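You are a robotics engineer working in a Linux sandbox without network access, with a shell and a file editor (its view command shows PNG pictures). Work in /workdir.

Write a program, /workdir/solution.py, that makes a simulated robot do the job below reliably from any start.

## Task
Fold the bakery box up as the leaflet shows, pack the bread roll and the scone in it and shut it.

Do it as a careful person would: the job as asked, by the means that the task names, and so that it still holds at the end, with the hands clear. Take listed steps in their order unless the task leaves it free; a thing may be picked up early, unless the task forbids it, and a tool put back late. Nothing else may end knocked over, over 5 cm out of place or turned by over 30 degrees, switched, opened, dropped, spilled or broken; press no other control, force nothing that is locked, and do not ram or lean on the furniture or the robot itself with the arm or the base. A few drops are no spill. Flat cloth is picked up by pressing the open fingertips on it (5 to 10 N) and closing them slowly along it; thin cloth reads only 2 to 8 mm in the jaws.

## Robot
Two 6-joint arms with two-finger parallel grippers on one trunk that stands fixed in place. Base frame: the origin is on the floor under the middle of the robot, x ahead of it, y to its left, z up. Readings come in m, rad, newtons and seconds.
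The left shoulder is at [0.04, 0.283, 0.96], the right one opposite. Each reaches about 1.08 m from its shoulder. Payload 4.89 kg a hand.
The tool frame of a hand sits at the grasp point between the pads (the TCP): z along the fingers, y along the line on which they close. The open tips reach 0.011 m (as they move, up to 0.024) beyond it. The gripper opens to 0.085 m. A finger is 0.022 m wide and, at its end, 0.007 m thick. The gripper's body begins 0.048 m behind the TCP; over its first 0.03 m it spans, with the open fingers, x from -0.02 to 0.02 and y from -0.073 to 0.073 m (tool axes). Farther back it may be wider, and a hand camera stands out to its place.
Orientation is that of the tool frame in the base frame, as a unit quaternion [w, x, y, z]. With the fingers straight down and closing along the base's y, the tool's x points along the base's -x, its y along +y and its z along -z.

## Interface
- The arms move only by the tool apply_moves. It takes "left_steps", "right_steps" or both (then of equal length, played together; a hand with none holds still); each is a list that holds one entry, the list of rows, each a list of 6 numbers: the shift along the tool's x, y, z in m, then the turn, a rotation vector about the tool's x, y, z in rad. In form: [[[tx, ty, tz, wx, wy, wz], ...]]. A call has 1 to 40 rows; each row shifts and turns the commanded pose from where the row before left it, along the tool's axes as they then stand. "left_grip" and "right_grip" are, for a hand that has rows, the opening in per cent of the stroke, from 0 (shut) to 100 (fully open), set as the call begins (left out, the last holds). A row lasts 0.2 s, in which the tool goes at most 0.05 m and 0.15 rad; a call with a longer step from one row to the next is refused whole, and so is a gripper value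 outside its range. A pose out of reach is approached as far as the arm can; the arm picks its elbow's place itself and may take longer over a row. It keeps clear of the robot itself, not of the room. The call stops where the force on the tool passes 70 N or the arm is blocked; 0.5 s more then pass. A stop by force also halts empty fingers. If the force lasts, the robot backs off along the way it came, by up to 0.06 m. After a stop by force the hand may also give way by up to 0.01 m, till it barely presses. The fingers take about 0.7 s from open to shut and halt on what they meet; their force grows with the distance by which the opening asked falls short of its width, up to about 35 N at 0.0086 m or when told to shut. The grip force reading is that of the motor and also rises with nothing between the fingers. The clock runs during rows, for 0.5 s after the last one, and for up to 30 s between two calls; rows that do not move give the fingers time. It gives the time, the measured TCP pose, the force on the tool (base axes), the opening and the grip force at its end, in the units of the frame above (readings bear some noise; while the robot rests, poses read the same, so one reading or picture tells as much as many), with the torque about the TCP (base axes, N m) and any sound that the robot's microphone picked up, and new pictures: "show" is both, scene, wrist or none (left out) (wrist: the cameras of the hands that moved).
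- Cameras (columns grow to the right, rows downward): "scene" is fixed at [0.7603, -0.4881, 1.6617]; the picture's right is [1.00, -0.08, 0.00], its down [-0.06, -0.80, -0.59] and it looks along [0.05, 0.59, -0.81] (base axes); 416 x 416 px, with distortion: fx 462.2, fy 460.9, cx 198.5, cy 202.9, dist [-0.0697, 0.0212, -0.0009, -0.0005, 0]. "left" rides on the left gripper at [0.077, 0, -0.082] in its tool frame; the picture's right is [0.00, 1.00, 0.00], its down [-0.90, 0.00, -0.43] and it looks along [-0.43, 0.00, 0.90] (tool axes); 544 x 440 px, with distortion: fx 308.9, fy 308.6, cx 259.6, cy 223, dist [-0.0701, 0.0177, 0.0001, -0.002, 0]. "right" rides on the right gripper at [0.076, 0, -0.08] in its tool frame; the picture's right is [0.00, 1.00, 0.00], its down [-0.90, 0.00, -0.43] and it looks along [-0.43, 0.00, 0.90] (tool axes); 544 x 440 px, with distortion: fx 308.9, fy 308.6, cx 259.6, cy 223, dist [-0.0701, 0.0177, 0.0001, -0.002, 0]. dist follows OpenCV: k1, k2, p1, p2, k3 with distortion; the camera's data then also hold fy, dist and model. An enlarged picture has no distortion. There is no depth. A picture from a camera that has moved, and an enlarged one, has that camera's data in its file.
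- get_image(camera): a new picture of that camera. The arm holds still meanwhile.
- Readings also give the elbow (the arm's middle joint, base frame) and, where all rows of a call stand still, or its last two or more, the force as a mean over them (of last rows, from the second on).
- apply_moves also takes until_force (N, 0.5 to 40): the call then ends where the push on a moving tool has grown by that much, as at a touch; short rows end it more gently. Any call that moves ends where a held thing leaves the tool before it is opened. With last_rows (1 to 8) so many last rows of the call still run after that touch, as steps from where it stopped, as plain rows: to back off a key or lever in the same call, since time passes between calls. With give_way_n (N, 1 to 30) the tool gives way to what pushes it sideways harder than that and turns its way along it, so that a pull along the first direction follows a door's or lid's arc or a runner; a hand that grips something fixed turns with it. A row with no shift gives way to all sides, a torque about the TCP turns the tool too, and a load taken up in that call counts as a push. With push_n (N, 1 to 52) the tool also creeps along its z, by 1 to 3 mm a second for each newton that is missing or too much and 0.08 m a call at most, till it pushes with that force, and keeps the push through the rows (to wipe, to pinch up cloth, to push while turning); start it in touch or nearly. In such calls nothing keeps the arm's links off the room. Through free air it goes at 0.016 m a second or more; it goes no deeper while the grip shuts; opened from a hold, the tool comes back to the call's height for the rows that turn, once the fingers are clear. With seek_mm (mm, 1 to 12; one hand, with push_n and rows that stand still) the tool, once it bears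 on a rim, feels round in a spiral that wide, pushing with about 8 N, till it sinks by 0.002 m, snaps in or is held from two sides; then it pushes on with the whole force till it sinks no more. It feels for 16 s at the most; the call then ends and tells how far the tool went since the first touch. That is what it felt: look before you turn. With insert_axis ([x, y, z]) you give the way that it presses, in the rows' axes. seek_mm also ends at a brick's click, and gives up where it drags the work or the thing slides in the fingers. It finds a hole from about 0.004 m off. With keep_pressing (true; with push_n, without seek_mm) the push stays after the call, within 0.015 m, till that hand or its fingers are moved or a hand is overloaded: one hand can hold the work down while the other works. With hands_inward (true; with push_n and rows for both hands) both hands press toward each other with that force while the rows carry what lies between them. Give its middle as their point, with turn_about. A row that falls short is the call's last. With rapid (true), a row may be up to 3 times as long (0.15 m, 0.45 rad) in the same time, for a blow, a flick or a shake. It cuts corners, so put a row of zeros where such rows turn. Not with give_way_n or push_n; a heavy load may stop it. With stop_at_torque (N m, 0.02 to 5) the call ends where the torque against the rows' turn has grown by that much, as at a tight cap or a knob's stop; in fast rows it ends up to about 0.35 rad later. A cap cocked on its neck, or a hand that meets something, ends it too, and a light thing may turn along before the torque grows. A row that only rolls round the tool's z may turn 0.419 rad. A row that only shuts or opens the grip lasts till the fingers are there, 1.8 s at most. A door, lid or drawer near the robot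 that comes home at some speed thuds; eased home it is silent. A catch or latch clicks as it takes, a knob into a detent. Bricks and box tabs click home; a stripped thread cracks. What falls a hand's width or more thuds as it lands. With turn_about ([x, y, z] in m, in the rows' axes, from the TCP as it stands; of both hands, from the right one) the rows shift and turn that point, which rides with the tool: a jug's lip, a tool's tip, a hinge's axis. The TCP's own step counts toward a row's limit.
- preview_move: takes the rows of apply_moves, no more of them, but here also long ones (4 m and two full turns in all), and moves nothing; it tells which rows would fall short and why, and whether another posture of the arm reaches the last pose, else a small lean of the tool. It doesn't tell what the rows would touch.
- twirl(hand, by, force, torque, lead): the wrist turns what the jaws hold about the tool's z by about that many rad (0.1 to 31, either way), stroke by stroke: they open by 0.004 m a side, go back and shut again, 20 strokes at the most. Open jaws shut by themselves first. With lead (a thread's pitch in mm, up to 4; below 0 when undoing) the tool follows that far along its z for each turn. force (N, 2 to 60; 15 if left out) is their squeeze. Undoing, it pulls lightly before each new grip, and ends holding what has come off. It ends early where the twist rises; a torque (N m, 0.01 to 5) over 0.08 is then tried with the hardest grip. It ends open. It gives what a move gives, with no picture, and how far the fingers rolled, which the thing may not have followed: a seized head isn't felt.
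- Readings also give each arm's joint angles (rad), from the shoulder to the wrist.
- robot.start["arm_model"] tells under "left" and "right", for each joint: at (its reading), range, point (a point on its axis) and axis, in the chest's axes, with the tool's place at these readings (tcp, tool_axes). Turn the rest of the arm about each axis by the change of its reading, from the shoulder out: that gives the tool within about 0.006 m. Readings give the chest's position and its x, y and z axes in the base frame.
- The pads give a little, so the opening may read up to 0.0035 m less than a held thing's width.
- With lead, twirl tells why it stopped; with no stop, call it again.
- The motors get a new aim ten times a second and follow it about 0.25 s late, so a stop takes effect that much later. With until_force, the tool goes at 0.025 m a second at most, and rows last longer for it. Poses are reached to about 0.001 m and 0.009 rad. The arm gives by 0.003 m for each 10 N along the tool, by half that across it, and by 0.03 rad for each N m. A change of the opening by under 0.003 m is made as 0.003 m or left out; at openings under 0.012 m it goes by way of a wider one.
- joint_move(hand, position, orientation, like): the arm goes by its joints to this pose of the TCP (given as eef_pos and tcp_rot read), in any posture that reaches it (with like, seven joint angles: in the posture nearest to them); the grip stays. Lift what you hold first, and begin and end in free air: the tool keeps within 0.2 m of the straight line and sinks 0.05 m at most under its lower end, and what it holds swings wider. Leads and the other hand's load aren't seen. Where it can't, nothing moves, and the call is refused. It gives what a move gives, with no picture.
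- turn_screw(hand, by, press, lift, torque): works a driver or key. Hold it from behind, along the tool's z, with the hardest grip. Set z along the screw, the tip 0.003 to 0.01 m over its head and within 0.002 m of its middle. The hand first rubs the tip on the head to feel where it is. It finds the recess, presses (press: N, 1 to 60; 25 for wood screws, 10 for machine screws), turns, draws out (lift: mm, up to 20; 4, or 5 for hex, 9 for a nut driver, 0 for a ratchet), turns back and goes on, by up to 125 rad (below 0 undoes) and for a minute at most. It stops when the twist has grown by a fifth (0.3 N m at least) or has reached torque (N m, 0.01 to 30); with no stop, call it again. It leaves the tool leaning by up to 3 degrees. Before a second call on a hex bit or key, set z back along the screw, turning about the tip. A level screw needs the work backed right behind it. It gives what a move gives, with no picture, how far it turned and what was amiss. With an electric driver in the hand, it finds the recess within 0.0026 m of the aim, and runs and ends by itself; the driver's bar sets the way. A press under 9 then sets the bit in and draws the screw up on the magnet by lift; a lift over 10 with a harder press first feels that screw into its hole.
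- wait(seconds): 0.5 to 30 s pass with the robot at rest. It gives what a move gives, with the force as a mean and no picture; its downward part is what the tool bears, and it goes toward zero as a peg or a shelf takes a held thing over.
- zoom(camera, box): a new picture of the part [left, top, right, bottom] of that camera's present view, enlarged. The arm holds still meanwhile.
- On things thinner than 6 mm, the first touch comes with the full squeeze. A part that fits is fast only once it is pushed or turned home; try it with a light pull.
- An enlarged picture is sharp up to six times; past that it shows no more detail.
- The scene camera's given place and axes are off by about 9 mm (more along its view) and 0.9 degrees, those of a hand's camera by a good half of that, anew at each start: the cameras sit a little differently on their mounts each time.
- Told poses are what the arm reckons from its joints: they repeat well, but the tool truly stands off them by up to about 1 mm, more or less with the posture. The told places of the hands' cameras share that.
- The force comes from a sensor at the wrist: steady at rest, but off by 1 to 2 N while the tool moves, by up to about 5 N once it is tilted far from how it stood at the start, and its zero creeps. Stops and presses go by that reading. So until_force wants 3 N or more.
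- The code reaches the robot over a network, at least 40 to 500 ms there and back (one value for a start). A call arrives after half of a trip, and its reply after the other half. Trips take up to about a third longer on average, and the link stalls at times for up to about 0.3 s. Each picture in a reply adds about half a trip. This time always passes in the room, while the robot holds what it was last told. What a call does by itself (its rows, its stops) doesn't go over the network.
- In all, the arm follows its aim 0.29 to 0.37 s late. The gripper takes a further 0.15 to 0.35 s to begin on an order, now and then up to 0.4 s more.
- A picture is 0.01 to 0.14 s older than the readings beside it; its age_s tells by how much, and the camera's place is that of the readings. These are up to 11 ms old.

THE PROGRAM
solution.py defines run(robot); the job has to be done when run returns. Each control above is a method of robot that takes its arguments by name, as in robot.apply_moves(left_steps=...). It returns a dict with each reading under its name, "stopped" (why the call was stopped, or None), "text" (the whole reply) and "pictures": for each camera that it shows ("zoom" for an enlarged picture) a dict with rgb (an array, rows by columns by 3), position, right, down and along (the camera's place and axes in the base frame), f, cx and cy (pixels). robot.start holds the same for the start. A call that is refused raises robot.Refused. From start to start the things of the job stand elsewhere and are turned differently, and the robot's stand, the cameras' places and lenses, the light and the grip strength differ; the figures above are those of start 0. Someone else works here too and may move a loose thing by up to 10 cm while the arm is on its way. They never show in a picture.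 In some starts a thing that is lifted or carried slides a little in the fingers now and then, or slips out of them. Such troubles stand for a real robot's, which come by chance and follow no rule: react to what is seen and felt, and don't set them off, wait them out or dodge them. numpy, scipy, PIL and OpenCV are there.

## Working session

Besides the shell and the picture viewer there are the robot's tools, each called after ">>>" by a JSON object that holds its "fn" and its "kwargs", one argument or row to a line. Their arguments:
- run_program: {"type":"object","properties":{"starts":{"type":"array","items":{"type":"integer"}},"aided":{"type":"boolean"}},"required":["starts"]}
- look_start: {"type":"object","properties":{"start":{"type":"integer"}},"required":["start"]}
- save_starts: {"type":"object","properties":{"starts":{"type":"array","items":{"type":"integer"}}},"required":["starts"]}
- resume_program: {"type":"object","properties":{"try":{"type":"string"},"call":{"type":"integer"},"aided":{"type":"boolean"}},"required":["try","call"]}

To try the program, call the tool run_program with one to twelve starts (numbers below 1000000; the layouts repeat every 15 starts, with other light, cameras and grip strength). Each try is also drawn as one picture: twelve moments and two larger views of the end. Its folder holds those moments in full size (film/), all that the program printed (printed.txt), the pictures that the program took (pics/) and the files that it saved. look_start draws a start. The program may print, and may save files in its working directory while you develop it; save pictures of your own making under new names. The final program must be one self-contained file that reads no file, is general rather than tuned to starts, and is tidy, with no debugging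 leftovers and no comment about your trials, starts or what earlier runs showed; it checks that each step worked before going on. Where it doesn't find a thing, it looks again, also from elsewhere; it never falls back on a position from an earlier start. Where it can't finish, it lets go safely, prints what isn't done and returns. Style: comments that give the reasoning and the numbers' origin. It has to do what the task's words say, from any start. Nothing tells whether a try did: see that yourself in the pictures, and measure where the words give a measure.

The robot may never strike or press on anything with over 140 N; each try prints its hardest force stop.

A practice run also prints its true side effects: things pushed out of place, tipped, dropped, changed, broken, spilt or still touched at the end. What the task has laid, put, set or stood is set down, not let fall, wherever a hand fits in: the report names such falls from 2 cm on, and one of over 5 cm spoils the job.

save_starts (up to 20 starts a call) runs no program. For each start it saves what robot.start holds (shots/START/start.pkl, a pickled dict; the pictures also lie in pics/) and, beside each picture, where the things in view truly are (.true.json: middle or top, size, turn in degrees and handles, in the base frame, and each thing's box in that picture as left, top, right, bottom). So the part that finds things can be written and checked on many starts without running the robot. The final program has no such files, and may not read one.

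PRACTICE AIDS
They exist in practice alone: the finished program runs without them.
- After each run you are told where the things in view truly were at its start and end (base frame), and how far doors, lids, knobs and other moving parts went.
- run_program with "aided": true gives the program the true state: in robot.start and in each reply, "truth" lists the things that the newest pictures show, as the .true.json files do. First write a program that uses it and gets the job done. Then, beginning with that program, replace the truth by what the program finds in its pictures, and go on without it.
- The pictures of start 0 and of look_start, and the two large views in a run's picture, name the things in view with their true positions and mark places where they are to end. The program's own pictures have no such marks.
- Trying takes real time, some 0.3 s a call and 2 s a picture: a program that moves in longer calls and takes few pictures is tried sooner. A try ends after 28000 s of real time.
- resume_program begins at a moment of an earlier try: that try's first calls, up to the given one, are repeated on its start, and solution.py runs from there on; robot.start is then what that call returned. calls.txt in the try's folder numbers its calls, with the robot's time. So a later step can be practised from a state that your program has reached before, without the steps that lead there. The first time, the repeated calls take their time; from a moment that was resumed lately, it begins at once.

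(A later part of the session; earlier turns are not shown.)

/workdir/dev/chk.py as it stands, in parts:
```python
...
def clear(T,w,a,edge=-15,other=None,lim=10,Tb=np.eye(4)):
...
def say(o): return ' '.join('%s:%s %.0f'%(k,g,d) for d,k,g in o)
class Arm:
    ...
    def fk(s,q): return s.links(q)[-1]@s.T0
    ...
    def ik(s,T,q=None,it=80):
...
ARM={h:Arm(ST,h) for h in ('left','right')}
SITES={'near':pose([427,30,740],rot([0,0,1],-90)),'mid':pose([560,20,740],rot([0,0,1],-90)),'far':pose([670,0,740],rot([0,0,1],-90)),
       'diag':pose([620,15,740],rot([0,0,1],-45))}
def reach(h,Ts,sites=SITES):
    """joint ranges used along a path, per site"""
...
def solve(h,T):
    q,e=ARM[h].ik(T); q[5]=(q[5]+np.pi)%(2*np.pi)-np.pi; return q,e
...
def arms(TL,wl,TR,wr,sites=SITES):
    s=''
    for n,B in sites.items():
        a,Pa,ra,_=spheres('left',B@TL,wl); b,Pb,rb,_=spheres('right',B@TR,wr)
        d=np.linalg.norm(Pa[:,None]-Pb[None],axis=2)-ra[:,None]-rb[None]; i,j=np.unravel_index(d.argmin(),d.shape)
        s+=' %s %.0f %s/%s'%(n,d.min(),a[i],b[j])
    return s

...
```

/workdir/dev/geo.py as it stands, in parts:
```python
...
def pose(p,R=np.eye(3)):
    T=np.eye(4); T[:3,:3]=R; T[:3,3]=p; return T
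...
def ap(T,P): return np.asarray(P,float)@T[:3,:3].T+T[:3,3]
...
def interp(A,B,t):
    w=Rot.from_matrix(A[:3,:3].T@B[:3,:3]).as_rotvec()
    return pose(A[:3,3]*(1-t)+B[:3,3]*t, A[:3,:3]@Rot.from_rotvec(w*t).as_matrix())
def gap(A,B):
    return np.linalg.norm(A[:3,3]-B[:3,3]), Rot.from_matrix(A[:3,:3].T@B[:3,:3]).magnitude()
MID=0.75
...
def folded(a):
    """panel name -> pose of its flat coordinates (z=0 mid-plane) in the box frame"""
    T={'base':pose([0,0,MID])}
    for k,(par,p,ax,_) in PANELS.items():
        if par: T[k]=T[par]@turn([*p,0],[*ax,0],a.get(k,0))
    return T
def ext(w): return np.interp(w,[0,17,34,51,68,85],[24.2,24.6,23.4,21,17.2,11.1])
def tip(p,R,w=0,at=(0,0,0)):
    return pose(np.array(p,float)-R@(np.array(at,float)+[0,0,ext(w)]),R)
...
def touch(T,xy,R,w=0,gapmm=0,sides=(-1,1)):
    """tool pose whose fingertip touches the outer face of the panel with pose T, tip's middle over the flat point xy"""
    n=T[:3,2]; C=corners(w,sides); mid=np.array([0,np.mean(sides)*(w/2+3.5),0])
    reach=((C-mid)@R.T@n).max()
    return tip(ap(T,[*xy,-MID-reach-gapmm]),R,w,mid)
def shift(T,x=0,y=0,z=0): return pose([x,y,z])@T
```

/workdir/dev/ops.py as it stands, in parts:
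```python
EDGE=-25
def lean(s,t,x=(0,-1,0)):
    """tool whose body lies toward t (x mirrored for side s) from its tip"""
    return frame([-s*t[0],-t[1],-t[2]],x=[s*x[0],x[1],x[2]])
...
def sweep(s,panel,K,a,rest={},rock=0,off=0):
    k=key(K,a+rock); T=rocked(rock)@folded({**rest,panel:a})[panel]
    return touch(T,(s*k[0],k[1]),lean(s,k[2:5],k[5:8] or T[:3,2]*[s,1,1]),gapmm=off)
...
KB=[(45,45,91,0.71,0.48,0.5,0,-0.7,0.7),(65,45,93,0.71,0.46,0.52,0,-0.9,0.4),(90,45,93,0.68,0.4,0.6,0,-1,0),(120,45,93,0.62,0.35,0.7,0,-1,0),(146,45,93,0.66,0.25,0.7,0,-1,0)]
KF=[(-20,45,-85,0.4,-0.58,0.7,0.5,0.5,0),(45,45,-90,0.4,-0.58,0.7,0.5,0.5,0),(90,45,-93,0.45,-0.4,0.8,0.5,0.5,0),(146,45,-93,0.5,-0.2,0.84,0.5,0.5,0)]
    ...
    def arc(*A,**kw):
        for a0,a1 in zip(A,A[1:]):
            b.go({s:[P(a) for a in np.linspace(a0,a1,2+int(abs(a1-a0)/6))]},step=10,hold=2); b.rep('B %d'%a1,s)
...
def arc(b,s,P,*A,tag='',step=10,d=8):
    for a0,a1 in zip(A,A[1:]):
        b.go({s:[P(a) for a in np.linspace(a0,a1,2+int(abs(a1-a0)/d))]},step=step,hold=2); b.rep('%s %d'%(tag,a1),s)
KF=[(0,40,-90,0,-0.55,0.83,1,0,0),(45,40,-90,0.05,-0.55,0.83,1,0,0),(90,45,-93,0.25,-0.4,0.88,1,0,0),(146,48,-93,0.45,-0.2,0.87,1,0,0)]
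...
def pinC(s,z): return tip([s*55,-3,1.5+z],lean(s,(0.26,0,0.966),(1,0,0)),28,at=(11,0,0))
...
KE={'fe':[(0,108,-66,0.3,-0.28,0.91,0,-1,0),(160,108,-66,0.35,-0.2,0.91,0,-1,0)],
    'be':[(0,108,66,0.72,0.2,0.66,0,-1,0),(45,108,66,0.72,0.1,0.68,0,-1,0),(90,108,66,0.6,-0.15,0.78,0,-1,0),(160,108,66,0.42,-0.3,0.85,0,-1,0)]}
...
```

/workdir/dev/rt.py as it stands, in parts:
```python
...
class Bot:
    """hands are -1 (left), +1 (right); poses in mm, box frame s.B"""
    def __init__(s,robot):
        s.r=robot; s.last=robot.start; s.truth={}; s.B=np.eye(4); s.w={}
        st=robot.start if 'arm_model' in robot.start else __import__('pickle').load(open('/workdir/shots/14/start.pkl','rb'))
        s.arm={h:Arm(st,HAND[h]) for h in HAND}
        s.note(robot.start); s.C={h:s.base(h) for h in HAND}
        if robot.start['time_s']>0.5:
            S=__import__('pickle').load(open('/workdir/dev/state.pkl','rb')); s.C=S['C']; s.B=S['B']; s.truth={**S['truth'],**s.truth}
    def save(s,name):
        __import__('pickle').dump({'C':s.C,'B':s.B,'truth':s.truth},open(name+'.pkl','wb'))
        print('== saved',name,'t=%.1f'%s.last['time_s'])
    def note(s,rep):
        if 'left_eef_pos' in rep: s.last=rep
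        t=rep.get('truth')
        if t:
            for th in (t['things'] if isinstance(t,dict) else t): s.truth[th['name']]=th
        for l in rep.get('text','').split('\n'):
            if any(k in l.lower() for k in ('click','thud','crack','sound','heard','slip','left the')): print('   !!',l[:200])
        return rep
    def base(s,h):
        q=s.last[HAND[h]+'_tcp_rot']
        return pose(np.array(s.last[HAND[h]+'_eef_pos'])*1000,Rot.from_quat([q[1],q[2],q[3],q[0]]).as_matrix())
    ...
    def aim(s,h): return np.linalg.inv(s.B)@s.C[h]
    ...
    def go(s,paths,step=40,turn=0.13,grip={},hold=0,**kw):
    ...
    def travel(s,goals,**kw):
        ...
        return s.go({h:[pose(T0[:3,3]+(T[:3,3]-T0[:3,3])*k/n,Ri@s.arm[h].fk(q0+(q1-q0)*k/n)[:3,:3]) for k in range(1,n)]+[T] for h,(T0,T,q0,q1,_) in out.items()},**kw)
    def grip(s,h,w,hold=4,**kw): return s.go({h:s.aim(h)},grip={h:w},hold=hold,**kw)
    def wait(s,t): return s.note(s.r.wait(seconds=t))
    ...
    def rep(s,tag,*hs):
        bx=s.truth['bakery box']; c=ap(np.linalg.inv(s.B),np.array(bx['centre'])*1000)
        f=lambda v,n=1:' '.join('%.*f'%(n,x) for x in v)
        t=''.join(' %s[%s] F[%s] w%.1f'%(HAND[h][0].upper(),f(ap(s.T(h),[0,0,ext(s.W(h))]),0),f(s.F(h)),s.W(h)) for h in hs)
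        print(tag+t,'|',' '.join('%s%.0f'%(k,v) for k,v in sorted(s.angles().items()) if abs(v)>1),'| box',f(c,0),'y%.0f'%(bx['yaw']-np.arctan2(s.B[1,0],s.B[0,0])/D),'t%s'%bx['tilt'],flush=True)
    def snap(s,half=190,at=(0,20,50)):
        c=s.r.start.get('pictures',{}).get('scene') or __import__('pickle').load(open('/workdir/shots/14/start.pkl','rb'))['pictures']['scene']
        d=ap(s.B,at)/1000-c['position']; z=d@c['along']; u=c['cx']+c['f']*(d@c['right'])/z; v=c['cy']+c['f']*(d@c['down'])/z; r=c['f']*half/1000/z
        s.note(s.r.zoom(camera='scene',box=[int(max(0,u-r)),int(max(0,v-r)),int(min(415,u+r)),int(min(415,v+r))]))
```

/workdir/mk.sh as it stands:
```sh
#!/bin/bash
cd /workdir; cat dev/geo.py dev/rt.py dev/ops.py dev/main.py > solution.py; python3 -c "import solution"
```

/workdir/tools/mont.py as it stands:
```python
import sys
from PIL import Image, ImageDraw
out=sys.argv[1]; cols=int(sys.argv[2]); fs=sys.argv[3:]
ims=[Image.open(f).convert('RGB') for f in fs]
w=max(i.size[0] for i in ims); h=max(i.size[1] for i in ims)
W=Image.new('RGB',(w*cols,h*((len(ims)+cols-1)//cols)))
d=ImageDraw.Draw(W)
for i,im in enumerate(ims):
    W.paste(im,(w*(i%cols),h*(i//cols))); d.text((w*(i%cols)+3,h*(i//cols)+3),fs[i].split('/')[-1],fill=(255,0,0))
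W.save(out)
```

View /workdir/runs/026_start14/film.png

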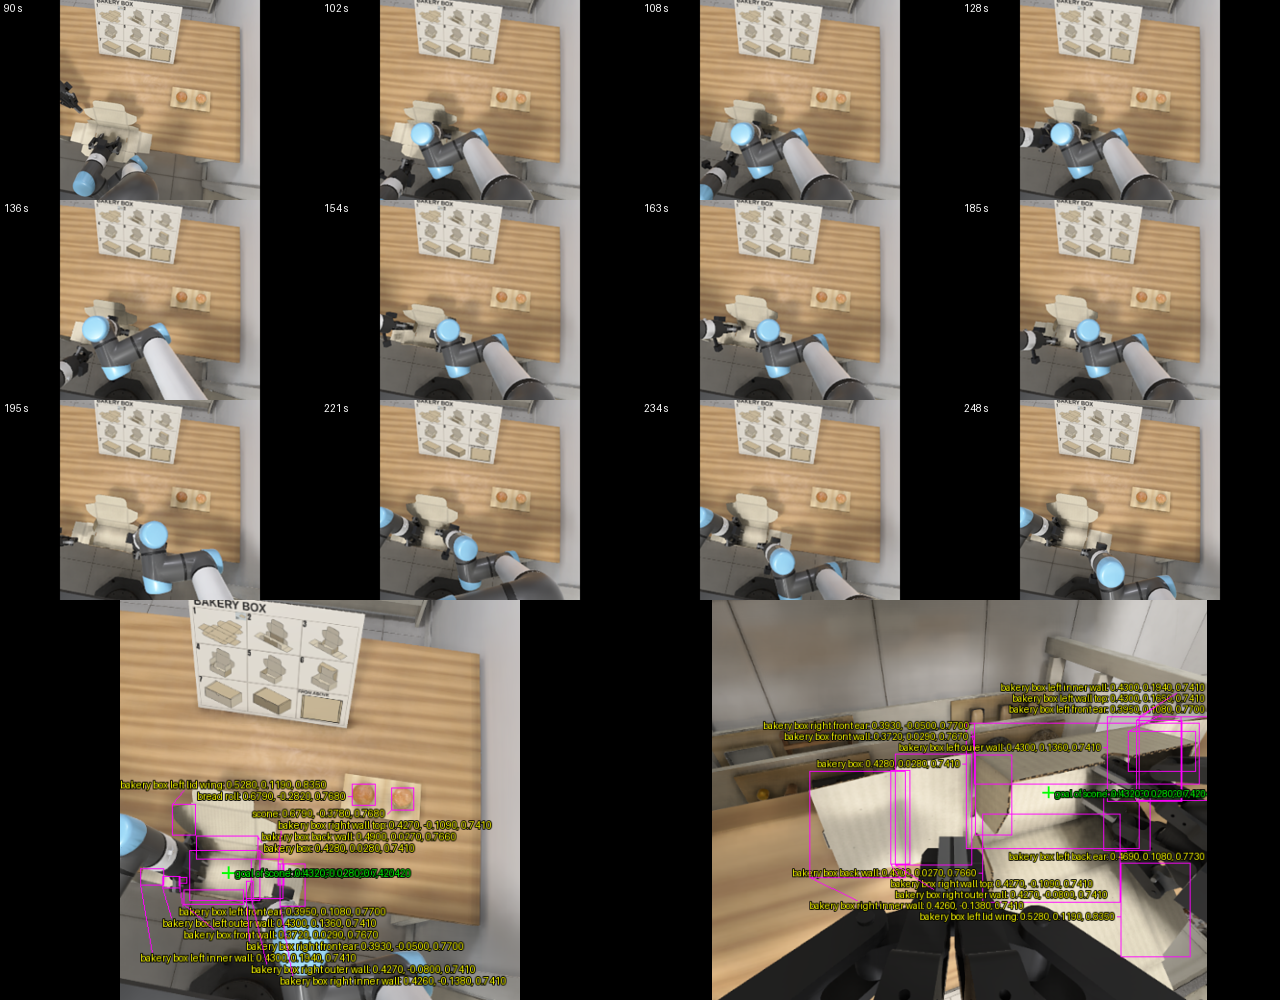

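```bash
cd /workdir; cat >> dev/ops.py <<'E'
def tilt_out(s,t,f=0): return lean(s,(np.sin(t*D),-np.tan(f*D),np.cos(t*D)))
def side_pose(s,ow,roll,r,y,t,w,f=0,off=0):
    n='lr'[s>0]; T=folded({n+'ow':ow,n+'wt':roll/2,n+'iw':roll/2})[n+'iw']
    return touch(T,(s*(139.5+r),y),tilt_out(s,t,f),w,off,sides=(s,))
def cup(s,roll,r,t,c=1.0):
    n='lr'[s>0]; T=folded({n+'ow':90,n+'wt':roll/2,n+'iw':roll/2})[n+'iw']
    Q=ap(T,[s*(139.5+r),0,-MID]); w=(81.45+c-s*Q[0])/np.cos(t*D)
    return tip(Q,tilt_out(s,t),w,at=(0,s*w/2,0)),w
E
cat > /tmp/t1.py <<'E'
import sys; sys.path.insert(0,'/workdir/dev')
from chk import *
exec(open('/workdir/dev/ops.py').read())
base={'F':87,'B':82,'lid':-10,'lfe':88,'rfe':88,'lbe':88,'rbe':88}
s=1
pinp=pinC(-s,0)
def show(tag,T,w,ow,roll):
    n='lr'[s>0]
    a={**base,n+'ow':ow,n+'wt':roll/2,n+'iw':roll/2}
    print(tag,'w%.0f'%w,ap(T,[0,0,ext(w)]).round(0),say(clear(T,w,a,EDGE,(pinp,28))))
Ts=[]
T0=side_pose(s,0,0,28,-43,40,0,20)
for tag,T in (('out',shift(T0,s*45,0,-20)),('in',shift(T0,s*20,0,-20)),('T0',T0)): show(tag,T,0,0,0); Ts.append(T)
for ow,y,t,f in ((10,-43,40,20),(20,-40,42,15),(30,-25,45,8),(45,0,45,0)):
    T=side_pose(s,ow,0,28,y,t,0,f); show('ow%d'%ow,T,0,ow,0); Ts.append(T)
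for ow,roll,r,t in ((60,0,28,45),(75,0,28,45),(90,0,28,45),(90,30,28,45),(90,60,28,45),(90,90,28,45),(90,110,35,35),(90,125,42,25)):
    T=side_pose(s,ow,roll,r,0,t,48); show('ow%d roll%d'%(ow,roll),T,48,ow,roll); Ts.append(T)
for roll,t in ((125,25),(135,20),(145,15),(155,10),(165,5),(173,0),(180,0)):
    T,w=cup(s,roll,42,t); show('cup%d'%roll,T,w,90,roll); Ts.append(T)
reach('right',Ts)
print(arms(pinp,28,Ts[-1],6)); print(arms(pinp,28,Ts[-7],46))
E
python3 /tmp/t1.py
```

```text
out w0 [215. -43. -35.] TABLE:pad- 8
in w0 [190. -43. -35.] riw:back+ 8 TABLE:pad- 8
T0 w0 [170. -43. -15.] riw:pad+ -4 TABLE:pad- 8
ow10 w0 [171. -43.   1.] riw:pad+ -4 TABLE:pad- 8
ow20 w0 [169. -40.  16.] riw:pad+ -4
ow30 w0 [164. -25.  32.] riw:back+ -3
ow45 w0 [152.   0.  52.] riw:back+ 0
ow60 roll0 w48 [151.   0.  52.] riw:back+ 0
ow75 roll0 w48 [128.   0.  64.] riw:back+ 0
ow90 roll0 w48 [103.   0.  68.] riw:back+ 0
ow90 roll30 w48 [86.  0. 65.] riw:pad+ 0
ow90 roll60 w48 [74.  0. 55.] riw:pad+ 0 row:pad- 10
ow90 roll90 w48 [69.  0. 42.] riw:pad+ 1 row:pad- 4 rfe:pad- 5 rbe:pad- 5
ow90 roll110 w48 [65.  0. 33.] riw:pad+ 0 row:pad- 3 rfe:pad- 4 rbe:pad- 4
ow90 roll125 w48 [65.  0. 24.] riw:pad+ 1 row:pad- 5 rfe:pad- 6 rbe:pad- 6
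cup125 w45 [62.  0. 24.] riw:pad+ 0 row:pad- 1 rbe:pad- 2 rfe:pad- 2
cup135 w39 [64.  0. 21.] riw:pad+ 0 row:pad- 1 rfe:pad- 2 rbe:pad- 2
cup145 w32 [67.  0. 18.] riw:pad+ 0 row:pad- 1 rfe:pad- 2 rbe:pad- 2
cup155 w25 [70.  0. 16.] riw:pad+ -0 row:pad- 1 rfe:pad- 2 rbe:pad- 2 rwt:pad- 8
cup165 w18 [73.  0. 14.] riw:pad+ -0 row:pad- 1 rfe:pad- 2 rbe:pad- 2 rwt:knuck- 5 HAND:coup+/sbox 37
cup173 w12 [76.  0. 13.] riw:pad+ -0 row:pad- 1 rbe:pad- 2 rfe:pad- 2 rwt:knuck- 2 HAND:coup+/sbox 31
cup180 w7 [79.  0. 13.] riw:pad+ 0 row:pad- 1 rwt:knuck+ 1 rbe:pad- 2 rfe:pad- 2 HAND:coup+/sbox 34
   near BAD err0 q1 -16..31 q2 19..62 q3 120..161 q4 145..239 q5 45..90 q6 -5..31 wristz 85 body 12 out 552
   mid  ok  err0 q1 -11..24 q2 29..47 q3 103..142 q4 138..208 q5 45..90 q6 -6..24 wristz 85 body 93 out 522
   far  ok  err0 q1 -11..18 q2 37..47 q3 88..126 q4 130..191 q5 45..90 q6 -7..18 wristz 85 body 194 out 542
   diag ok  err0 q1 -5..21 q2 45..59 q3 52..86 q4 78..128 q5 49..90 q6 -51..-24 wristz 85 body 399 out 525
 near 35 sbox/coup+ mid 35 sbox/coup+ far 35 sbox/coup+ diag 35 sbox/coup+
 near 50 sbox/coup+ mid 50 sbox/coup+ far 50 sbox/coup+ diag 50 sbox/coup+
```

```bash
cd /workdir; sed -i 's/T0=side_pose(s,0,0,28,-43,40,0,20)/T0=side_pose(s,0,0,28,-43,35,0,8)/; s/((10,-43,40,20),(20,-40,42,15),(30,-25,45,8),(45,0,45,0))/((10,-43,35,8),(20,-40,38,6),(30,-25,42,3),(45,0,45,0))/' /tmp/t1.py; python3 /tmp/t1.py | (head -7; tail -6)
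cat >> dev/ops.py <<'E'
def up(b,s,z=110): b.go({s:shift(b.aim(s),z=max(0,z-b.aim(s)[2,3]))})
def repush(b,s):
    for n,K,a0 in (('F',KF,55),('B',KB,48)):
        P=lambda a,off=0:sweep(s,n,K,a,off=off)
        up(b,s); out=P(a0,5)@pose([0,0,-80])
        b.travel({s:shift(out,z=max(0,120-out[2,3]))},grip={s:0}); b.go({s:[out,P(a0,5)]}); b.rep('at',s)
        arc(b,s,P,a0,96,a0,tag=n); b.go({s:out})
def side_wall(b,s):
    T0=side_pose(s,0,0,28,-43,35,0,8)
    up(b,s); b.travel({s:shift(T0,s*45,0,110)},grip={s:0})
    b.go({s:[shift(T0,s*45,0,-15)]}); b.go({s:[shift(T0,s*10,0,-15),T0]},step=10,hold=1); b.rep('under',s)
    b.go({s:[side_pose(s,ow,0,28,y,t,0,f) for ow,y,t,f in ((10,-43,35,8),(20,-40,38,6),(30,-25,42,3),(45,0,45,0))]},step=10,hold=1); b.rep('45',s)
    b.go({s:side_pose(s,50,0,28,0,45,48)},grip={s:48},step=8,hold=2); b.rep('open',s)
    for K in (((60,0,28,45),(75,0,28,45),(90,0,28,45)),((90,15,28,45),(90,30,28,45),(90,45,28,45),(90,60,28,45)),((90,75,28,45),(90,90,28,45)),((90,100,31,40),(90,110,35,35),(90,122,42,25))):
        b.go({s:[side_pose(s,ow,roll,r,0,t,48) for ow,roll,r,t in K]},step=8,hold=2); b.rep('ow%d roll%d'%K[-1][:2],s)
    b.snap()
    for roll,t in ((135,20),(145,15),(155,10),(165,5),(173,0),(180,0)):
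        T,w=cup(s,roll,41,t); b.go({s:T},step=4,turn=0.05,grip={s:w},hold=3); b.rep('cup%d'%roll,s)
    b.snap()
E
cat > dev/main.py <<'E'
def run(robot):
    b=Bot(robot)
    repush(b,1); b.save('repush')
    side_wall(b,1); b.save('pinch')
    b.grip(1,3); b.rep('w3',1); print(b.last['right_finger_force'])
    b.grip(1,30); b.rep('open',1); b.wait(2); b.rep('rest',1)
E
cp runs/026_start14/ears.pkl dev/state.pkl; ./mk.sh
```

```text
out w0 [215. -43. -33.] TABLE:mid- 6
in w0 [190. -43. -33.] riw:back+ 4 TABLE:mid- 6
T0 w0 [170. -43. -13.] riw:pad- -4 TABLE:pad- 7
ow10 w0 [171. -43.   2.] riw:pad- -4 TABLE:pad- 7
ow20 w0 [169. -40.  17.] riw:pad+ -4
ow30 w0 [164. -25.  32.] riw:back+ -3
ow45 w0 [152.   0.  52.] riw:back+ 0
```

>>> {"fn": "resume_program", "kwargs": {
  "try": "026_start14",
  "call": 101,
  "aided": true
}}

```text
start 14: the program ran to its end; ended at 319 s after 33 calls; force stops 0; side effects: rollbox is still touched; rollbox front is still touched; picture: runs/027_start14/film.png
truly, at the start (base frame, m): bakery box middle [0.537, 0.013, 0.741], turned -83.0 degrees; bread roll middle [0.679, -0.282, 0.768], turned -90.0 degrees; bakery box inside top [0.541, 0.014, 0.742], turned -83.0 degrees; scone middle [0.679, -0.378, 0.768], turned -90.0 degrees; bakery box left wall top middle [0.521, 0.149, 0.741], turned to -0.0 degrees (shut 90.0, open 0.0); bakery box left outer wall middle [0.524, 0.12, 0.741], turned to -0.0 degrees (shut 90.0, open 0.0); bakery box left inner wall middle [0.517, 0.178, 0.741], turned to -0.0 degrees (shut 90.0, open 0.0); bakery box left back ear middle [0.601, 0.122, 0.741], turned to 0.0 degrees (shut 90.0, open 0.0); bakery box left front ear middle [0.45, 0.104, 0.741], turned to -0.0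 degrees (shut 90.0, open 0.0); bakery box back wall middle [0.615, 0.022, 0.741], turned to -0.0 degrees (shut 90.0, open 0.0); bakery box left lid wing middle [0.681, 0.124, 0.741], turned to 0.0 degrees (shut 90.0, open 0.0); bakery box front wall middle [0.46, 0.004, 0.741], turned to 0.0 degrees (shut 90.0, open 0.0); bakery box lid middle [0.691, 0.032, 0.741], turned to -0.0 degrees (shut 90.0, open 0.0); bakery box right back ear middle [0.625, -0.078, 0.741], turned to 0.0 degrees (shut 90.0, open 0.0); bakery box right outer wall middle [0.55, -0.094, 0.741], turned to -0.0 degrees (shut 90.0, open 0.0); bakery box tuck flap middle [0.764, 0.041, 0.741], turned to -0.0 degrees (shut 90.0, open 0.0)
truly, at the end (base frame, m): bakery box middle [0.429, 0.028, 0.741], turned -91.0 degrees; bread roll middle [0.679, -0.282, 0.768], turned -90.0 degrees; bakery box inside top [0.433, 0.028, 0.742], turned -91.0 degrees; scone middle [0.679, -0.378, 0.768], turned -90.0 degrees; bakery box right inner wall middle [0.428, -0.047, 0.769], turned to 94.0 degrees (shut 90.0, open 0.0); bakery box right wall top middle [0.428, -0.05, 0.795], turned to 85.2 degrees (shut 90.0, open 0.0); bakery box right outer wall middle [0.428, -0.053, 0.768], turned to 89.5 degrees (shut 90.0, open 0.0); bakery box right front ear middle [0.398, -0.05, 0.768], turned to 89.4 degrees (shut 90.0, open 0.0); bakery box left front ear middle [0.4, 0.108, 0.768], turned to 87.8 degrees (shut 90.0, open 0.0); bakery box left outer wall middle [0.431, 0.136, 0.741], turned to 0.0 degrees (shut 90.0, open 0.0); bakery box right back ear middle [0.494, -0.051, 0.771], turned to 89.0 degrees (shut 90.0, open 0.0); bakery box front wall middle [0.377, 0.029, 0.768], turned to 86.8 degrees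 (shut 90.0, open 0.0); bakery box left back ear middle [0.496, 0.108, 0.771], turned to 85.3 degrees (shut 90.0, open 0.0); bakery box left wall top middle [0.431, 0.166, 0.741], turned to -0.0 degrees (shut 90.0, open 0.0); bakery box back wall middle [0.505, 0.027, 0.752], turned to 23.9 degrees (shut 90.0, open 0.0); bakery box left inner wall middle [0.432, 0.194, 0.741], turned to -0.0 degrees (shut 90.0, open 0.0)
truly, parts that move: bakery box left wall top turns from 90 (shut) to 0 (open) degrees: -0 at the start, -0 to -0 on the way, -0 at the end; bakery box left outer wall turns from 90 (shut) to 0 (open) degrees: -0 at the start, -0 to 0.1 on the way, 0 at the end; bakery box left inner wall turns from 90 (shut) to 0 (open) degrees: -0 at the start, -0 to -0 on the way, -0 at the end; bakery box left back ear turns from 90 (shut) to 0 (open) degrees: 0 at the start, -1.2 to 146.2 on the way, 85.3 at the end; bakery box left front ear turns from 90 (shut) to 0 (open) degrees: -0 at the start, -20.4 to 149.8 on the way, 87.8 at the end; bakery box back wall turns from 90 (shut) to 0 (open) degrees: -0 at the start, -0 to 84.7 on the way, 23.9 at the end; bakery box left lid wing turns from 90 (shut) to 0 (open) degrees: 0 at the start, 0 to 1.4 on the way, 1.3 at the end; bakery box front wall turns from 90 (shut) to 0 (open) degrees: 0 at the start, -1.3 to 146.4 on the way, 86.8 at the end
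87 rfe90 | box -0 2 1 y1 t0
at R[45 90 20] F[-0.7 -0.1 -0.7] w0.0 | B10 F88 lbe85 lfe88 lid-10 llw1 rbe81 rfe90 rlw-1 | box -1 1 1 y0 t0
B 96 R[45 57 44] F[-0.5 -0.0 -1.3] w0.0 | B23 F88 lbe85 lfe88 lid-10 llw1 rbe80 rfe90 rlw-1 | box -1 1 1 y0 t0
B 48 R[46 86 23] F[-1.7 -0.6 -0.8] w0.0 | B16 F88 lbe85 lfe88 lid-10 llw1 rbe78 rfe90 rlw-1 | box -1 1 1 y0 t0
== saved repush t=275.7
under R[171 -44 -11] F[4.9 -2.0 2.2] w0.0 | B24 F87 lbe85 lfe88 lid-10 llw1 rbe78 rfe90 riw17 rlw-1 rwt14 | box -3 1 1 y0 t0
45 R[152 -0 53] F[-0.6 -0.6 -0.6] w0.0 | B24 F87 lbe85 lfe88 lid-10 llw1 rbe78 rfe90 riw9 rlw-1 row37 rwt8 | box -3 1 1 y0 t0
open R[164 -0 42] F[-1.0 -0.0 -0.2] w47.5 | B24 F87 lbe85 lfe88 lid-10 llw1 rbe78 rfe90 riw9 rlw-1 row42 rwt7 | box -2 1 1 y0 t0
ow90 roll0 R[103 -0 69] F[-0.8 0.0 0.2] w47.5 | B24 F87 lbe85 lfe88 lid-10 llw1 rbe83 rfe90 riw8 rlw-1 row83 rwt6 | box -2 1 1 y0 t0
ow90 roll60 R[74 -0 56] F[-0.4 -0.3 2.2] w48.0 | B24 F87 lbe85 lfe88 lid-10 llw1 rbe90 rfe90 riw16 rlw-1 row90 rwt37 | box -2 1 1 y0 t0
ow90 roll90 R[69 -1 43] F[-1.2 1.1 2.2] w48.0 | B24 F87 lbe85 lfe88 lid-10 llw1 rbe90 rfe90 riw16 rlw-1 row90 rwt66 | box -2 1 1 y0 t0
ow90 roll122 R[64 0 27] F[-0.2 0.6 0.9] w48.0 | B24 F87 lbe85 lfe88 lid-10 llw1 rbe90 rfe90 riw14 rlw-1 row90 rwt103 | box -2 1 1 y0 t0
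cup135 R[65 -1 23] F[-1.0 0.1 1.0] w38.4 | B24 F87 lbe85 lfe88 lid-10 llw1 rbe90 rfe90 riw27 rlw-1 row90 rwt105 | box -2 1 1 y0 t0
cup145 R[67 0 20] F[-1.3 0.5 0.6] w31.6 | B24 F87 lbe85 lfe88 lid-10 llw1 rbe90 rfe90 riw39 rlw-1 row90 rwt104 | box -2 1 1 y0 t0
cup155 R[70 -0 18] F[-1.2 -0.6 0.8] w24.8 | B24 F87 lbe85 lfe88 lid-10 llw1 rbe90 rfe90 riw51 rlw-1 row90 rwt104 | box -2 1 1 y0 t0
cup165 R[72 -0 17] F[-5.7 -1.7 3.7] w18.7 | B24 F87 lbe85 lfe88 lid-10 llw1 rbe89 rfe89 riw61 rlw-1 row89 rwt102 | box -2 1 1 y0 t0
cup173 R[73 -0 18] F[-9.1 -1.0 6.8] w16.8 | B24 F87 lbe85 lfe88 lid-10 llw1 rbe89 rfe89 riw64 rlw-1 row89 rwt99 | box -1 1 1 y0 t0
cup180 R[76 0 18] F[-8.8 -2.4 10.8] w12.4 | B24 F87 lbe85 lfe88 lid-10 llw1 rbe89 rfe89 riw90 rlw-1 row89 rwt81 | box -0 1 1 y0 t0
== saved pinch t=311.2
w3 R[79 0 17] F[-3.3 -2.0 10.7] w6.5 | B24 F87 lbe85 lfe88 lid-10 llw1 rbe89 rfe89 riw101 rlw-1 row90 rwt80 | box -0 1 1 y0 t0
9.9
open R[79 1 18] F[-0.8 0.5 -0.6] w29.5 | B24 F87 lbe85 lfe88 lid-10 llw1 rbe89 rfe89 riw94 rlw-1 row90 rwt85 | box -0 1 1 y0 t0
rest R[79 1 18] F[-0.6 0.2 -0.8] w29.5 | B24 F87 lbe85 lfe88 lid-10 llw1 rbe89 rfe89 riw94 rlw-1 row90 rwt85 | box -0 1 1 y0 t0
```

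```bash
cd /workdir; head -12 runs/027_start14/printed.txt; ls runs/027_start14/pics; python3 tools/mont.py /tmp/m.png 2 runs/027_start14/pics/*zoom.png; cat runs/027_start14/calls.txt | tail -36 | tr '\n' ';'
```

```text
at R[41 -90 22] F[-0.3 0.2 1.1] w0.0 | B68 F79 lbe85 lfe88 lid-10 llw1 rbe87 rfe90 | box 0 0 1 y0 t0
F 96 R[45 -59 44] F[-0.7 -4.1 0.4] w0.0 | B68 F89 lbe85 lfe88 lid-10 llw1 rbe87 rfe90 | box -0 2 1 y1 t0
F 55 R[42 -86 26] F[-0.3 0.1 1.1] w0.0 | B68 F88 lbe85 lfe88 lid-10 llw1 rbe87 rfe90 | box -0 2 1 y1 t0
at R[45 90 20] F[-0.7 -0.1 -0.7] w0.0 | B10 F88 lbe85 lfe88 lid-10 llw1 rbe81 rfe90 rlw-1 | box -1 1 1 y0 t0
B 96 R[45 57 44] F[-0.5 -0.0 -1.3] w0.0 | B23 F88 lbe85 lfe88 lid-10 llw1 rbe80 rfe90 rlw-1 | box -1 1 1 y0 t0
B 48 R[46 86 23] F[-1.7 -0.6 -0.8] w0.0 | B16 F88 lbe85 lfe88 lid-10 llw1 rbe78 rfe90 rlw-1 | box -1 1 1 y0 t0
== saved repush t=275.7
under R[171 -44 -11] F[4.9 -2.0 2.2] w0.0 | B24 F87 lbe85 lfe88 lid-10 llw1 rbe78 rfe90 riw17 rlw-1 rwt14 | box -3 1 1 y0 t0
45 R[152 -0 53] F[-0.6 -0.6 -0.6] w0.0 | B24 F87 lbe85 lfe88 lid-10 llw1 rbe78 rfe90 riw9 rlw-1 row37 rwt8 | box -3 1 1 y0 t0
open R[164 -0 42] F[-1.0 -0.0 -0.2] w47.5 | B24 F87 lbe85 lfe88 lid-10 llw1 rbe78 rfe90 riw9 rlw-1 row42 rwt7 | box -2 1 1 y0 t0
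ow90 roll0 R[103 -0 69] F[-0.8 0.0 0.2] w47.5 | B24 F87 lbe85 lfe88 lid-10 llw1 rbe83 rfe90 riw8 rlw-1 row83 rwt6 | box -2 1 1 y0 t0
ow90 roll60 R[74 -0 56] F[-0.4 -0.3 2.2] w48.0 | B24 F87 lbe85 lfe88 lid-10 llw1 rbe90 rfe90 riw16 rlw-1 row90 rwt37 | box -2 1 1 y0 t0
160_zoom.json
160_zoom.png
168_zoom.json
168_zoom.png
99 242.7 s wait;100 246.3 s apply_moves;101 247.6 s apply_moves;102 248.7 s apply_moves;103 252.6 s apply_moves;104 254.2 s apply_moves;105 256.8 s apply_moves;106 259.4 s apply_moves;107 260.6 s apply_moves;108 261.8 s apply_moves;109 266.8 s apply_moves;110 268.6 s apply_moves;111 271.4 s apply_moves;112 274.2 s apply_moves;113 275.7 s apply_moves;114 276.7 s apply_moves;115 279.3 s apply_moves;116 280.9 s apply_moves;117 283.1 s apply_moves;118 286.4 s apply_moves;119 288.0 s apply_moves;120 291.4 s apply_moves;121 294.0 s apply_moves;122 295.6 s apply_moves;123 297.8 s apply_moves;124 297.9 s zoom;125 300.0 s apply_moves;126 301.8 s apply_moves;127 304.6 s apply_moves;128 306.4 s apply_moves;129 308.9 s apply_moves;130 311.2 s apply_moves;131 311.3 s zoom;132 313.2 s apply_moves;133 315.8 s apply_moves;134 318.4 s wait;
```

View /tmp/m.png

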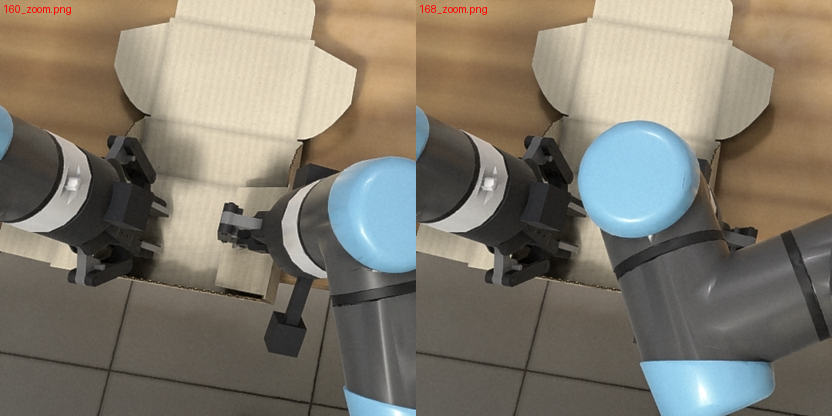

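```bash
cd /workdir
cat > dev/mock.py <<'E'
"""offline stand-in for Bot: replays commanded paths against the expected card state"""
import sys; sys.path.insert(0,'/workdir/dev')
from chk import *
import chk
HAND={-1:'left',1:'right'}
class Mock:
    def __init__(s,C,w,st,site='near',edge=-25):
        s.C=dict(C); s.w=dict(w); s.st=dict(st); s.B=SITES[site]; s.site=site; s.edge=edge; s.path={-1:[],1:[]}; s.skip=(); s.q={-1:None,1:None}; s.last={}; s.lim=7; s.n=0
    def aim(s,h): return s.C[h]
    T=aim
    def expect(s,**k): s.st.update(k)
    def angles(s): return s.st
    def go(s,paths,step=40,turn=0.13,grip={},hold=0,**kw):
        paths={h:(p if isinstance(p,list) else [p]) for h,p in paths.items()}; s.w.update(grip); worst={}
        for i in range(max(map(len,paths.values()))):
            tg={h:p[min(i,len(p)-1)] for h,p in paths.items()}; A=dict(s.C)
            k=max(max(int(gap(A[h],tg[h])[0]/12),int(gap(A[h],tg[h])[1]/0.15))+1 for h in tg)
            for j in range(k):
                for h in tg: s.C[h]=interp(A[h],tg[h],(j+1)/k)
                for h in tg:
                    s.path[h].append(s.C[h])
                    for d,p,g in clear(s.C[h],s.w[h],s.st,s.edge,(s.C[-h],s.w[-h]),s.lim):
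                        if p=='HAND' and d>20: continue
                        if d<worst.get((h,p),(99,))[0]: worst[h,p]=(d,g)
        s.n+=1
        if worst:
            f=sys._getframe(1); f=f.f_back if f.f_code.co_name in('travel','up','arc','grip') else f
            print('  %s:%d'%(f.f_code.co_name,f.f_lineno),' '.join('%s>%s:%s %.0f'%('LR'[h>0],p,g,d) for (h,p),(d,g) in sorted(worst.items(),key=lambda k:k[1][0])))
    def travel(s,goals,**kw):
        out={}
        for h,T in goals.items():
            A=ARM[HAND[h]]; q0,_=solve(HAND[h],s.B@s.C[h]); q1,e=A.ik(s.B@T,q0); q1[5]=(q1[5]+np.pi)%(2*np.pi)-np.pi
            out[h]=(s.C[h],T,q0,q1,max(1,int(np.abs(q1-q0)[3:].max()/0.5)+1))
        n=max(o[4] for o in out.values()); Ri=s.B[:3,:3].T
        return s.go({h:[pose(T0[:3,3]+(T[:3,3]-T0[:3,3])*k/n,Ri@ARM[HAND[h]].fk(q0+(q1-q0)*k/n)[:3,:3]) for k in range(1,n)]+[T] for h,(T0,T,q0,q1,_) in out.items()},**kw)
    def grip(s,h,w,**k): s.w[h]=w
    def wait(s,t): pass
    def rep(s,tag,*h): print(tag,end=' | ') if 0 else None
    def snap(s,*a,**k): pass
    def save(s,n): pass
    def arms(s): print('  arms',arms(s.C[-1],s.w[-1],s.C[1],s.w[1]))
    def reach(s):
        for h in HAND:
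            if s.path[h]: print(' ',HAND[h]); reach(HAND[h],s.path[h][::2]); s.path[h]=[]
exec(compile(open('/workdir/dev/ops.py').read(),'ops','exec'))
E
python3 - <<'E'
import re
p='/workdir/dev/rt.py'; s=open(p).read()
s=s.replace("    def grip(s,h,w","    def expect(s,**k): pass\n    def grip(s,h,w")
s=s.replace("""            if any(k in l.lower() for k in ('click','thud','crack','sound','heard','slip','left the')): print('   !!',l[:200])""",
"""            if any(k in l.lower() for k in ('click','thud','crack','sound','heard','slip','microph')): print('   !!',l[:200])
        for k in rep:
            if k not in s.keys: s.keys.add(k); s.keys_new(k,rep)""")
s=s.replace("s.truth={}; s.B","s.truth={}; s.keys=set(robot.start); s.B")
s=s.replace("    def base(s,h):","    def keys_new(s,k,rep): print('   key',k,str(rep[k])[:80])\n    def base(s,h):")
open(p,'w').write(s)
p='/workdir/dev/ops.py'; s=open(p).read()
i=s.index('def repush'); j=s.index('def side_wall')
s=s[:i]+'''def repush(b,s):
    for n,K,a0,back in (('F',KF,55,70),('B',KB,50,135)):
        P=lambda a,off=0:sweep(s,n,K,a,off=off)
        up(b,s); out=P(a0,5)@pose([0,0,-back])
        b.travel({s:shift(out,z=max(0,120-out[2,3]))},grip={s:0}); b.go({s:[out,P(a0,5)]}); b.rep('at',s)
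        arc(b,s,P,a0,94,a0+10,tag=n); b.expect(**{n:87}); b.go({s:out})
'''+s[j:]
s=s.replace("""    b.snap()
    for roll,t in ((135,20)""","""    for roll,t in ((135,20)""")
s=s.replace("""b.rep('cup%d'%roll,s)
    b.snap()""","""b.rep('cup%d'%roll,s)
    n='lr'[s>0]; b.expect(**{n+'ow':90,n+'wt':90,n+'iw':90})
    b.grip(s,3); b.rep('w3',s); b.grip(s,25); b.rep('open',s); b.go({s:shift(b.aim(s),z=90)})
def pinD(s,z): return tip([s*47,-3,1.5+z],lean(s,(0.17,0,0.985),(1,0,0)),28,at=(11,0,0))
def hold_in(b,s):
    up(b,s); b.travel({s:pinD(s,90)},grip={s:28}); b.go({s:pinD(s,5)}); b.go({s:pinD(s,-9)},step=5,hold=1); b.rep('held',s)""")
open(p,'w').write(s)
E
cat > /tmp/t2.py <<'E'
import sys; sys.path.insert(0,'/workdir/dev')
from mock import *
st={'F':79,'B':68,'lid':-10,'lfe':88,'rfe':88,'lbe':88,'rbe':88}
b=Mock({-1:pinC(-1,2),1:sweep(1,'rfe',KE['fe'],65,st)@pose([0,0,-70])},{-1:28,1:0},st)
repush(b,1); b.reach()
b.st.update(row=90,rwt=90,riw=90); T,w=cup(1,180,41,0); b.C[1]=shift(T,z=90); b.w[1]=25
b.go({-1:pinC(-1,90)}); b.go({-1:shift(b.aim(-1),-90,-20,20)})
hold_in(b,1); b.C[1]=pinD(1,2)
T,w=cup(-1,180,41,0); b.C[-1]=T; b.w[-1]=w; b.arms(); print(say(clear(T,w,b.st,-25,(b.C[1],28))))
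T,w=cup(-1,135,41,20); b.C[-1]=T; b.w[-1]=w; b.arms()
E
python3 /tmp/t2.py
```

```text
  repush:93 R>F:pad- -2
  repush:93 R>F:pad- -2
  repush:92 R>rlw:back+ 0
  repush:93 R>rlw:coup+ -17 R>lid:mid+ -13 R>B:pad- -4 R>tuck:coup+ -2 R>rbe:back- 3
  repush:93 R>rlw:coup+ -18 R>lid:mid+ -13 R>B:pad- -4 R>tuck:coup+ -2 R>rbe:back- 3
  right
   near ok  err0 q1 -1..55 q2 6..43 q3 89..146 q4 83..193 q5 39..112 q6 -55..26 wristz 106 body 73 out 488
   mid  ok  err0 q1 -2..39 q2 16..56 q3 58..133 q4 68..192 q5 41..105 q6 -65..18 wristz 106 body 107 out 497
   far  BAD err54 q1 -3..29 q2 23..86 q3 2..124 q4 36..187 q5 42..100 q6 -72..14 wristz 106 body 175 out 516
   diag BAD err777 q1 6..20 q2 20..112 q3 2..128 q4 -66..182 q5 52..91 q6 -125..-23 wristz -99 body 210 out 430
  <module>:7 L>llw:coup+ -2 L>lid:coup+ -2 L>F:knuck- 4
  hold_in:108 R>lid:coup- -3 R>rlw:coup- -0 R>F:knuck+ 4 R>base:pad- 5 R>TABLE:pad- 6 R>B:mid- 7
  hold_in:108 R>TABLE:pad- -8 R>F:mid+ -6 R>lid:coup- -6 R>base:pad- -4 R>rlw:coup- -2 R>B:mid- -1
  arms  near 16 coup-/sbox mid 16 coup-/sbox far 16 coup-/sbox diag 16 coup-/sbox
lbe:pad+ 2 lfe:pad+ 2 HAND:coup-/sbox 15
  arms  near 27 coup-/sbox mid 27 coup-/sbox far 27 coup-/sbox diag 27 coup-/sbox
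```

```bash
cd /workdir; cat > /tmp/t3.py <<'E'
import sys; sys.path.insert(0,'/workdir/dev')
from mock import *
s=1
st={'F':87,'lid':-13,'lfe':88,'rfe':88,'lbe':88,'rbe':88}
for ly in (0.1,0.2,0.3):
  for lx in (0.72,0.8,0.88):
    for xh in ((0,-1,0),(0,0,1)):
      o=[]
      for a in (66,80,92):
        lz=np.sqrt(1-lx*lx-ly*ly); T=touch(folded({'B':a})['B'],(62,88),lean(s,(lx,ly,lz),xh))
        c=[x for x in clear(T,0,{**st,'B':a},-25,None,12) if x[1] not in('B','rbe')]
        o.append(say(c[:2]))
      print(ly,lx,xh,o)
E
python3 /tmp/t3.py
```

```text
0.1 0.72 (0, -1, 0) ['rlw:mid+ -9 lid:back+ -3', 'rlw:coup+ -15 lid:mid+ -1', 'rlw:coup+ -15 lid:knuck+ -1']
0.1 0.72 (0, 0, 1) ['rlw:palm -13 lid:pad- 0', 'rlw:palm -11 lid:back- 0', 'rlw:mid- -13 lid:back- 1']
0.1 0.8 (0, -1, 0) ['rlw:mid+ -11 lid:back+ -2', 'rlw:palm -15 lid:pad+ 1', 'rlw:coup+ -14 lid:pad+ 2']
0.1 0.8 (0, 0, 1) ['rlw:mid+ -9 lid:pad- 2', 'rlw:knuck- -6 lid:back- 3', 'rlw:mid- -8 lid:back- 2']
0.1 0.88 (0, -1, 0) ['rlw:mid+ -11 lid:back+ 0', 'rlw:mid+ -13 lid:back+ 3', 'rlw:mid+ -11 lid:pad+ 3']
0.1 0.88 (0, 0, 1) ['rlw:mid+ -2 lid:pad- 4', 'rlw:mid- -1 lid:back- 5', 'rlw:mid- -1 lid:back- 3']
0.2 0.72 (0, -1, 0) ['rlw:mid+ -12 lid:knuck+ -2', 'rlw:coup+ -18 lid:mid+ -1', 'rlw:coup+ -7 lid:mid+ 1']
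0.2 0.72 (0, 0, 1) ['rlw:palm -12 lid:pad- 1', 'rlw:mid- -12 lid:back- 2', 'rlw:mid- -12 lid:back- 2']
0.2 0.8 (0, -1, 0) ['rlw:mid+ -13 lid:back+ 0', 'rlw:coup+ -18 lid:pad+ 2', 'rlw:coup+ -6 lid:pad+ 4']
0.2 0.8 (0, 0, 1) ['rlw:palm -6 lid:pad- 3', 'rlw:mid- -6 lid:back- 4', 'rlw:mid- -6 lid:back- 3']
0.2 0.88 (0, -1, 0) ['rlw:mid+ -12 lid:back+ 2', 'rlw:mid+ -12 lid:back+ 4', 'rlw:coup+ -5 lid:pad+ 5']
0.2 0.88 (0, 0, 1) ['rlw:mid- -0 lid:pad- 5', 'rlw:mid- 1 lid:pad- 6', 'rlw:knuck- 2 lid:back- 5']
0.3 0.72 (0, -1, 0) ['rlw:coup+ -16 lid:mid+ -3', 'rlw:coup+ -15 lid:mid+ 1', 'rlw:mid+ -1 lid:mid+ 4']
0.3 0.72 (0, 0, 1) ['rlw:palm -10 lid:pad- 3', 'rlw:mid- -9 lid:back- 4', 'rlw:mid- -7 lid:back- 3']
0.3 0.8 (0, -1, 0) ['rlw:palm -15 lid:back+ 2', 'rlw:coup+ -13 lid:pad+ 4', 'rlw:mid+ -1 lid:pad+ 5']
0.3 0.8 (0, 0, 1) ['rlw:mid- -6 lid:pad- 4', 'rlw:mid- -3 lid:back- 6', 'rlw:mid- -1 lid:back- 4']
0.3 0.88 (0, -1, 0) ['rlw:mid+ -12 TABLE:coup- -1', 'rlw:mid+ -8 TABLE:coup- 5', 'rlw:mid+ 0 lid:pad+ 6']
0.3 0.88 (0, 0, 1) ['rlw:mid- 3 lid:pad- 6', 'rlw:knuck- 6 lid:pad- 7', 'lid:back- 6 rlw:knuck- 6']
```

```bash
cd /workdir; python3 - <<'E'
p='/workdir/dev/ops.py'; s=open(p).read()
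i=s.index('def side_wall')
s=s[:i]+'''def side_wall(b,s):
    n='lr'[s>0]
    def lift(ow,y,t,f): return tip([s*(74.5+111.3*np.cos(ow*D)),y,111.3*np.sin(ow*D)-33],tilt_out(s,t,f))
    T0=lift(0,-44,35,8)
    up(b,s); b.travel({s:shift(T0,s*30,0,120)},grip={s:0})
    b.go({s:shift(T0,s*30)}); b.go({s:T0},step=10,hold=1); b.rep('under',s)
    b.go({s:[lift(*k) for k in ((10,-44,35,8),(20,-44,37,8),(28,-40,40,6),(37,-20,43,3))]+[side_pose(s,45,0,28,0,45,0)]},step=10,hold=1); b.rep('45',s)
    b.go({s:side_pose(s,50,0,28,0,45,48)},grip={s:48},step=8,hold=2)
    K=[(60,0,28,45),(75,0,28,45),(90,0,28,45),(90,15,28,45),(90,30,28,45),(90,45,28,45),(90,60,28,45),(90,75,28,45),(90,90,28,45),(90,100,31,40),(90,110,35,35),(90,122,42,25)]
    b.go({s:[side_pose(s,ow,roll,r,0,t,48) for ow,roll,r,t in K]},step=8,hold=2); b.rep('rolled',s)
    for roll,t in ((135,20),(145,15),(155,10),(165,5),(173,0),(180,0)):
        T,w=cup(s,roll,41,t); b.go({s:T},step=4,turn=0.05,grip={s:w},hold=3); b.rep('cup%d'%roll,s)
    b.expect(**{n+'ow':90,n+'wt':90,n+'iw':90})
    print(b.grip(s,3)['text'][-1500:]) if s>0 else b.grip(s,3)
    b.rep('w3',s); b.grip(s,30); b.rep('open',s)
def straddle(s,z): return tip([s*78.3,-5,1.5+z],lean(s,(0,-0.1,1)),30,at=(11,0,0))
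def hold_side(b,s):
    up(b,s); b.travel({s:straddle(s,70)},grip={s:30}); b.go({s:straddle(s,5)}); b.go({s:straddle(s,-9)},step=5,hold=1); b.rep('held',s)
'''
open(p,'w').write(s)
E
cat > dev/main.py <<'E'
def run(robot):
    b=Bot(robot)
    b.go({-1:pinC(-1,90)}); hold_side(b,-1)
    side_wall(b,1); b.save('right')
    b.go({1:straddle(1,5),-1:straddle(-1,70)},step=10); b.go({1:straddle(1,-9)},step=5,hold=1); b.rep('held',1)
    side_wall(b,-1)
    b.go({1:straddle(1,110),-1:straddle(-1,110)},step=20); b.go({1:shift(b.aim(1),150,-40,40),-1:shift(b.aim(-1),-150,-40,40)}); b.rep('done'); b.snap(); b.save('sides')
E
cat > /tmp/t2.py <<'E'
import sys; sys.path.insert(0,'/workdir/dev')
from mock import *
st={'F':79,'B':68,'lid':-10,'lfe':88,'rfe':88,'lbe':88,'rbe':88}
b=Mock({-1:pinC(-1,2),1:sweep(1,'rfe',KE['fe'],65,st)@pose([0,0,-70])},{-1:28,1:0},st)
Bot=lambda r:b
exec(open('/workdir/dev/main.py').read()); run(None); b.reach()
print(arms(straddle(-1,0),30,cup(1,180,41,0)[0],6))
E
python3 /tmp/t2.py; ./mk.sh
```

```text
  hold_side:111 L>low:pad+ 5 L>base:pad- 5 L>TABLE:pad- 6
  hold_side:111 L>TABLE:pad- -8 L>base:pad- -4 L>low:pad+ -3 L>lfe:mid+ 6 L>lbe:mid+ 6
  side_wall:99 R>riw:back+ 1
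  side_wall:100 R>riw:pad+ -4
  side_wall:103 R>rfe:pad- 4 R>rbe:pad- 4
  side_wall:105 R>rfe:pad- 2 R>rbe:pad- 3
  side_wall:105 R>rfe:pad- 2 R>rbe:pad- 3
  side_wall:105 R>rfe:pad- 2 R>rbe:pad- 3
  side_wall:105 R>rfe:pad- 2 R>rbe:pad- 2
  side_wall:105 R>rfe:pad- 2 R>rbe:pad- 2
  side_wall:105 R>rfe:pad- 2 R>rbe:pad- 2Traceback (most recent call last):
  File "/tmp/t2.py", line 6, in <module>
    exec(open('/workdir/dev/main.py').read()); run(None); b.reach()
                                               ~~~^^^^^^
  File "<string>", line 4, in run
  File "ops", line 107, in side_wall
TypeError: 'NoneType' object is not subscriptable
```

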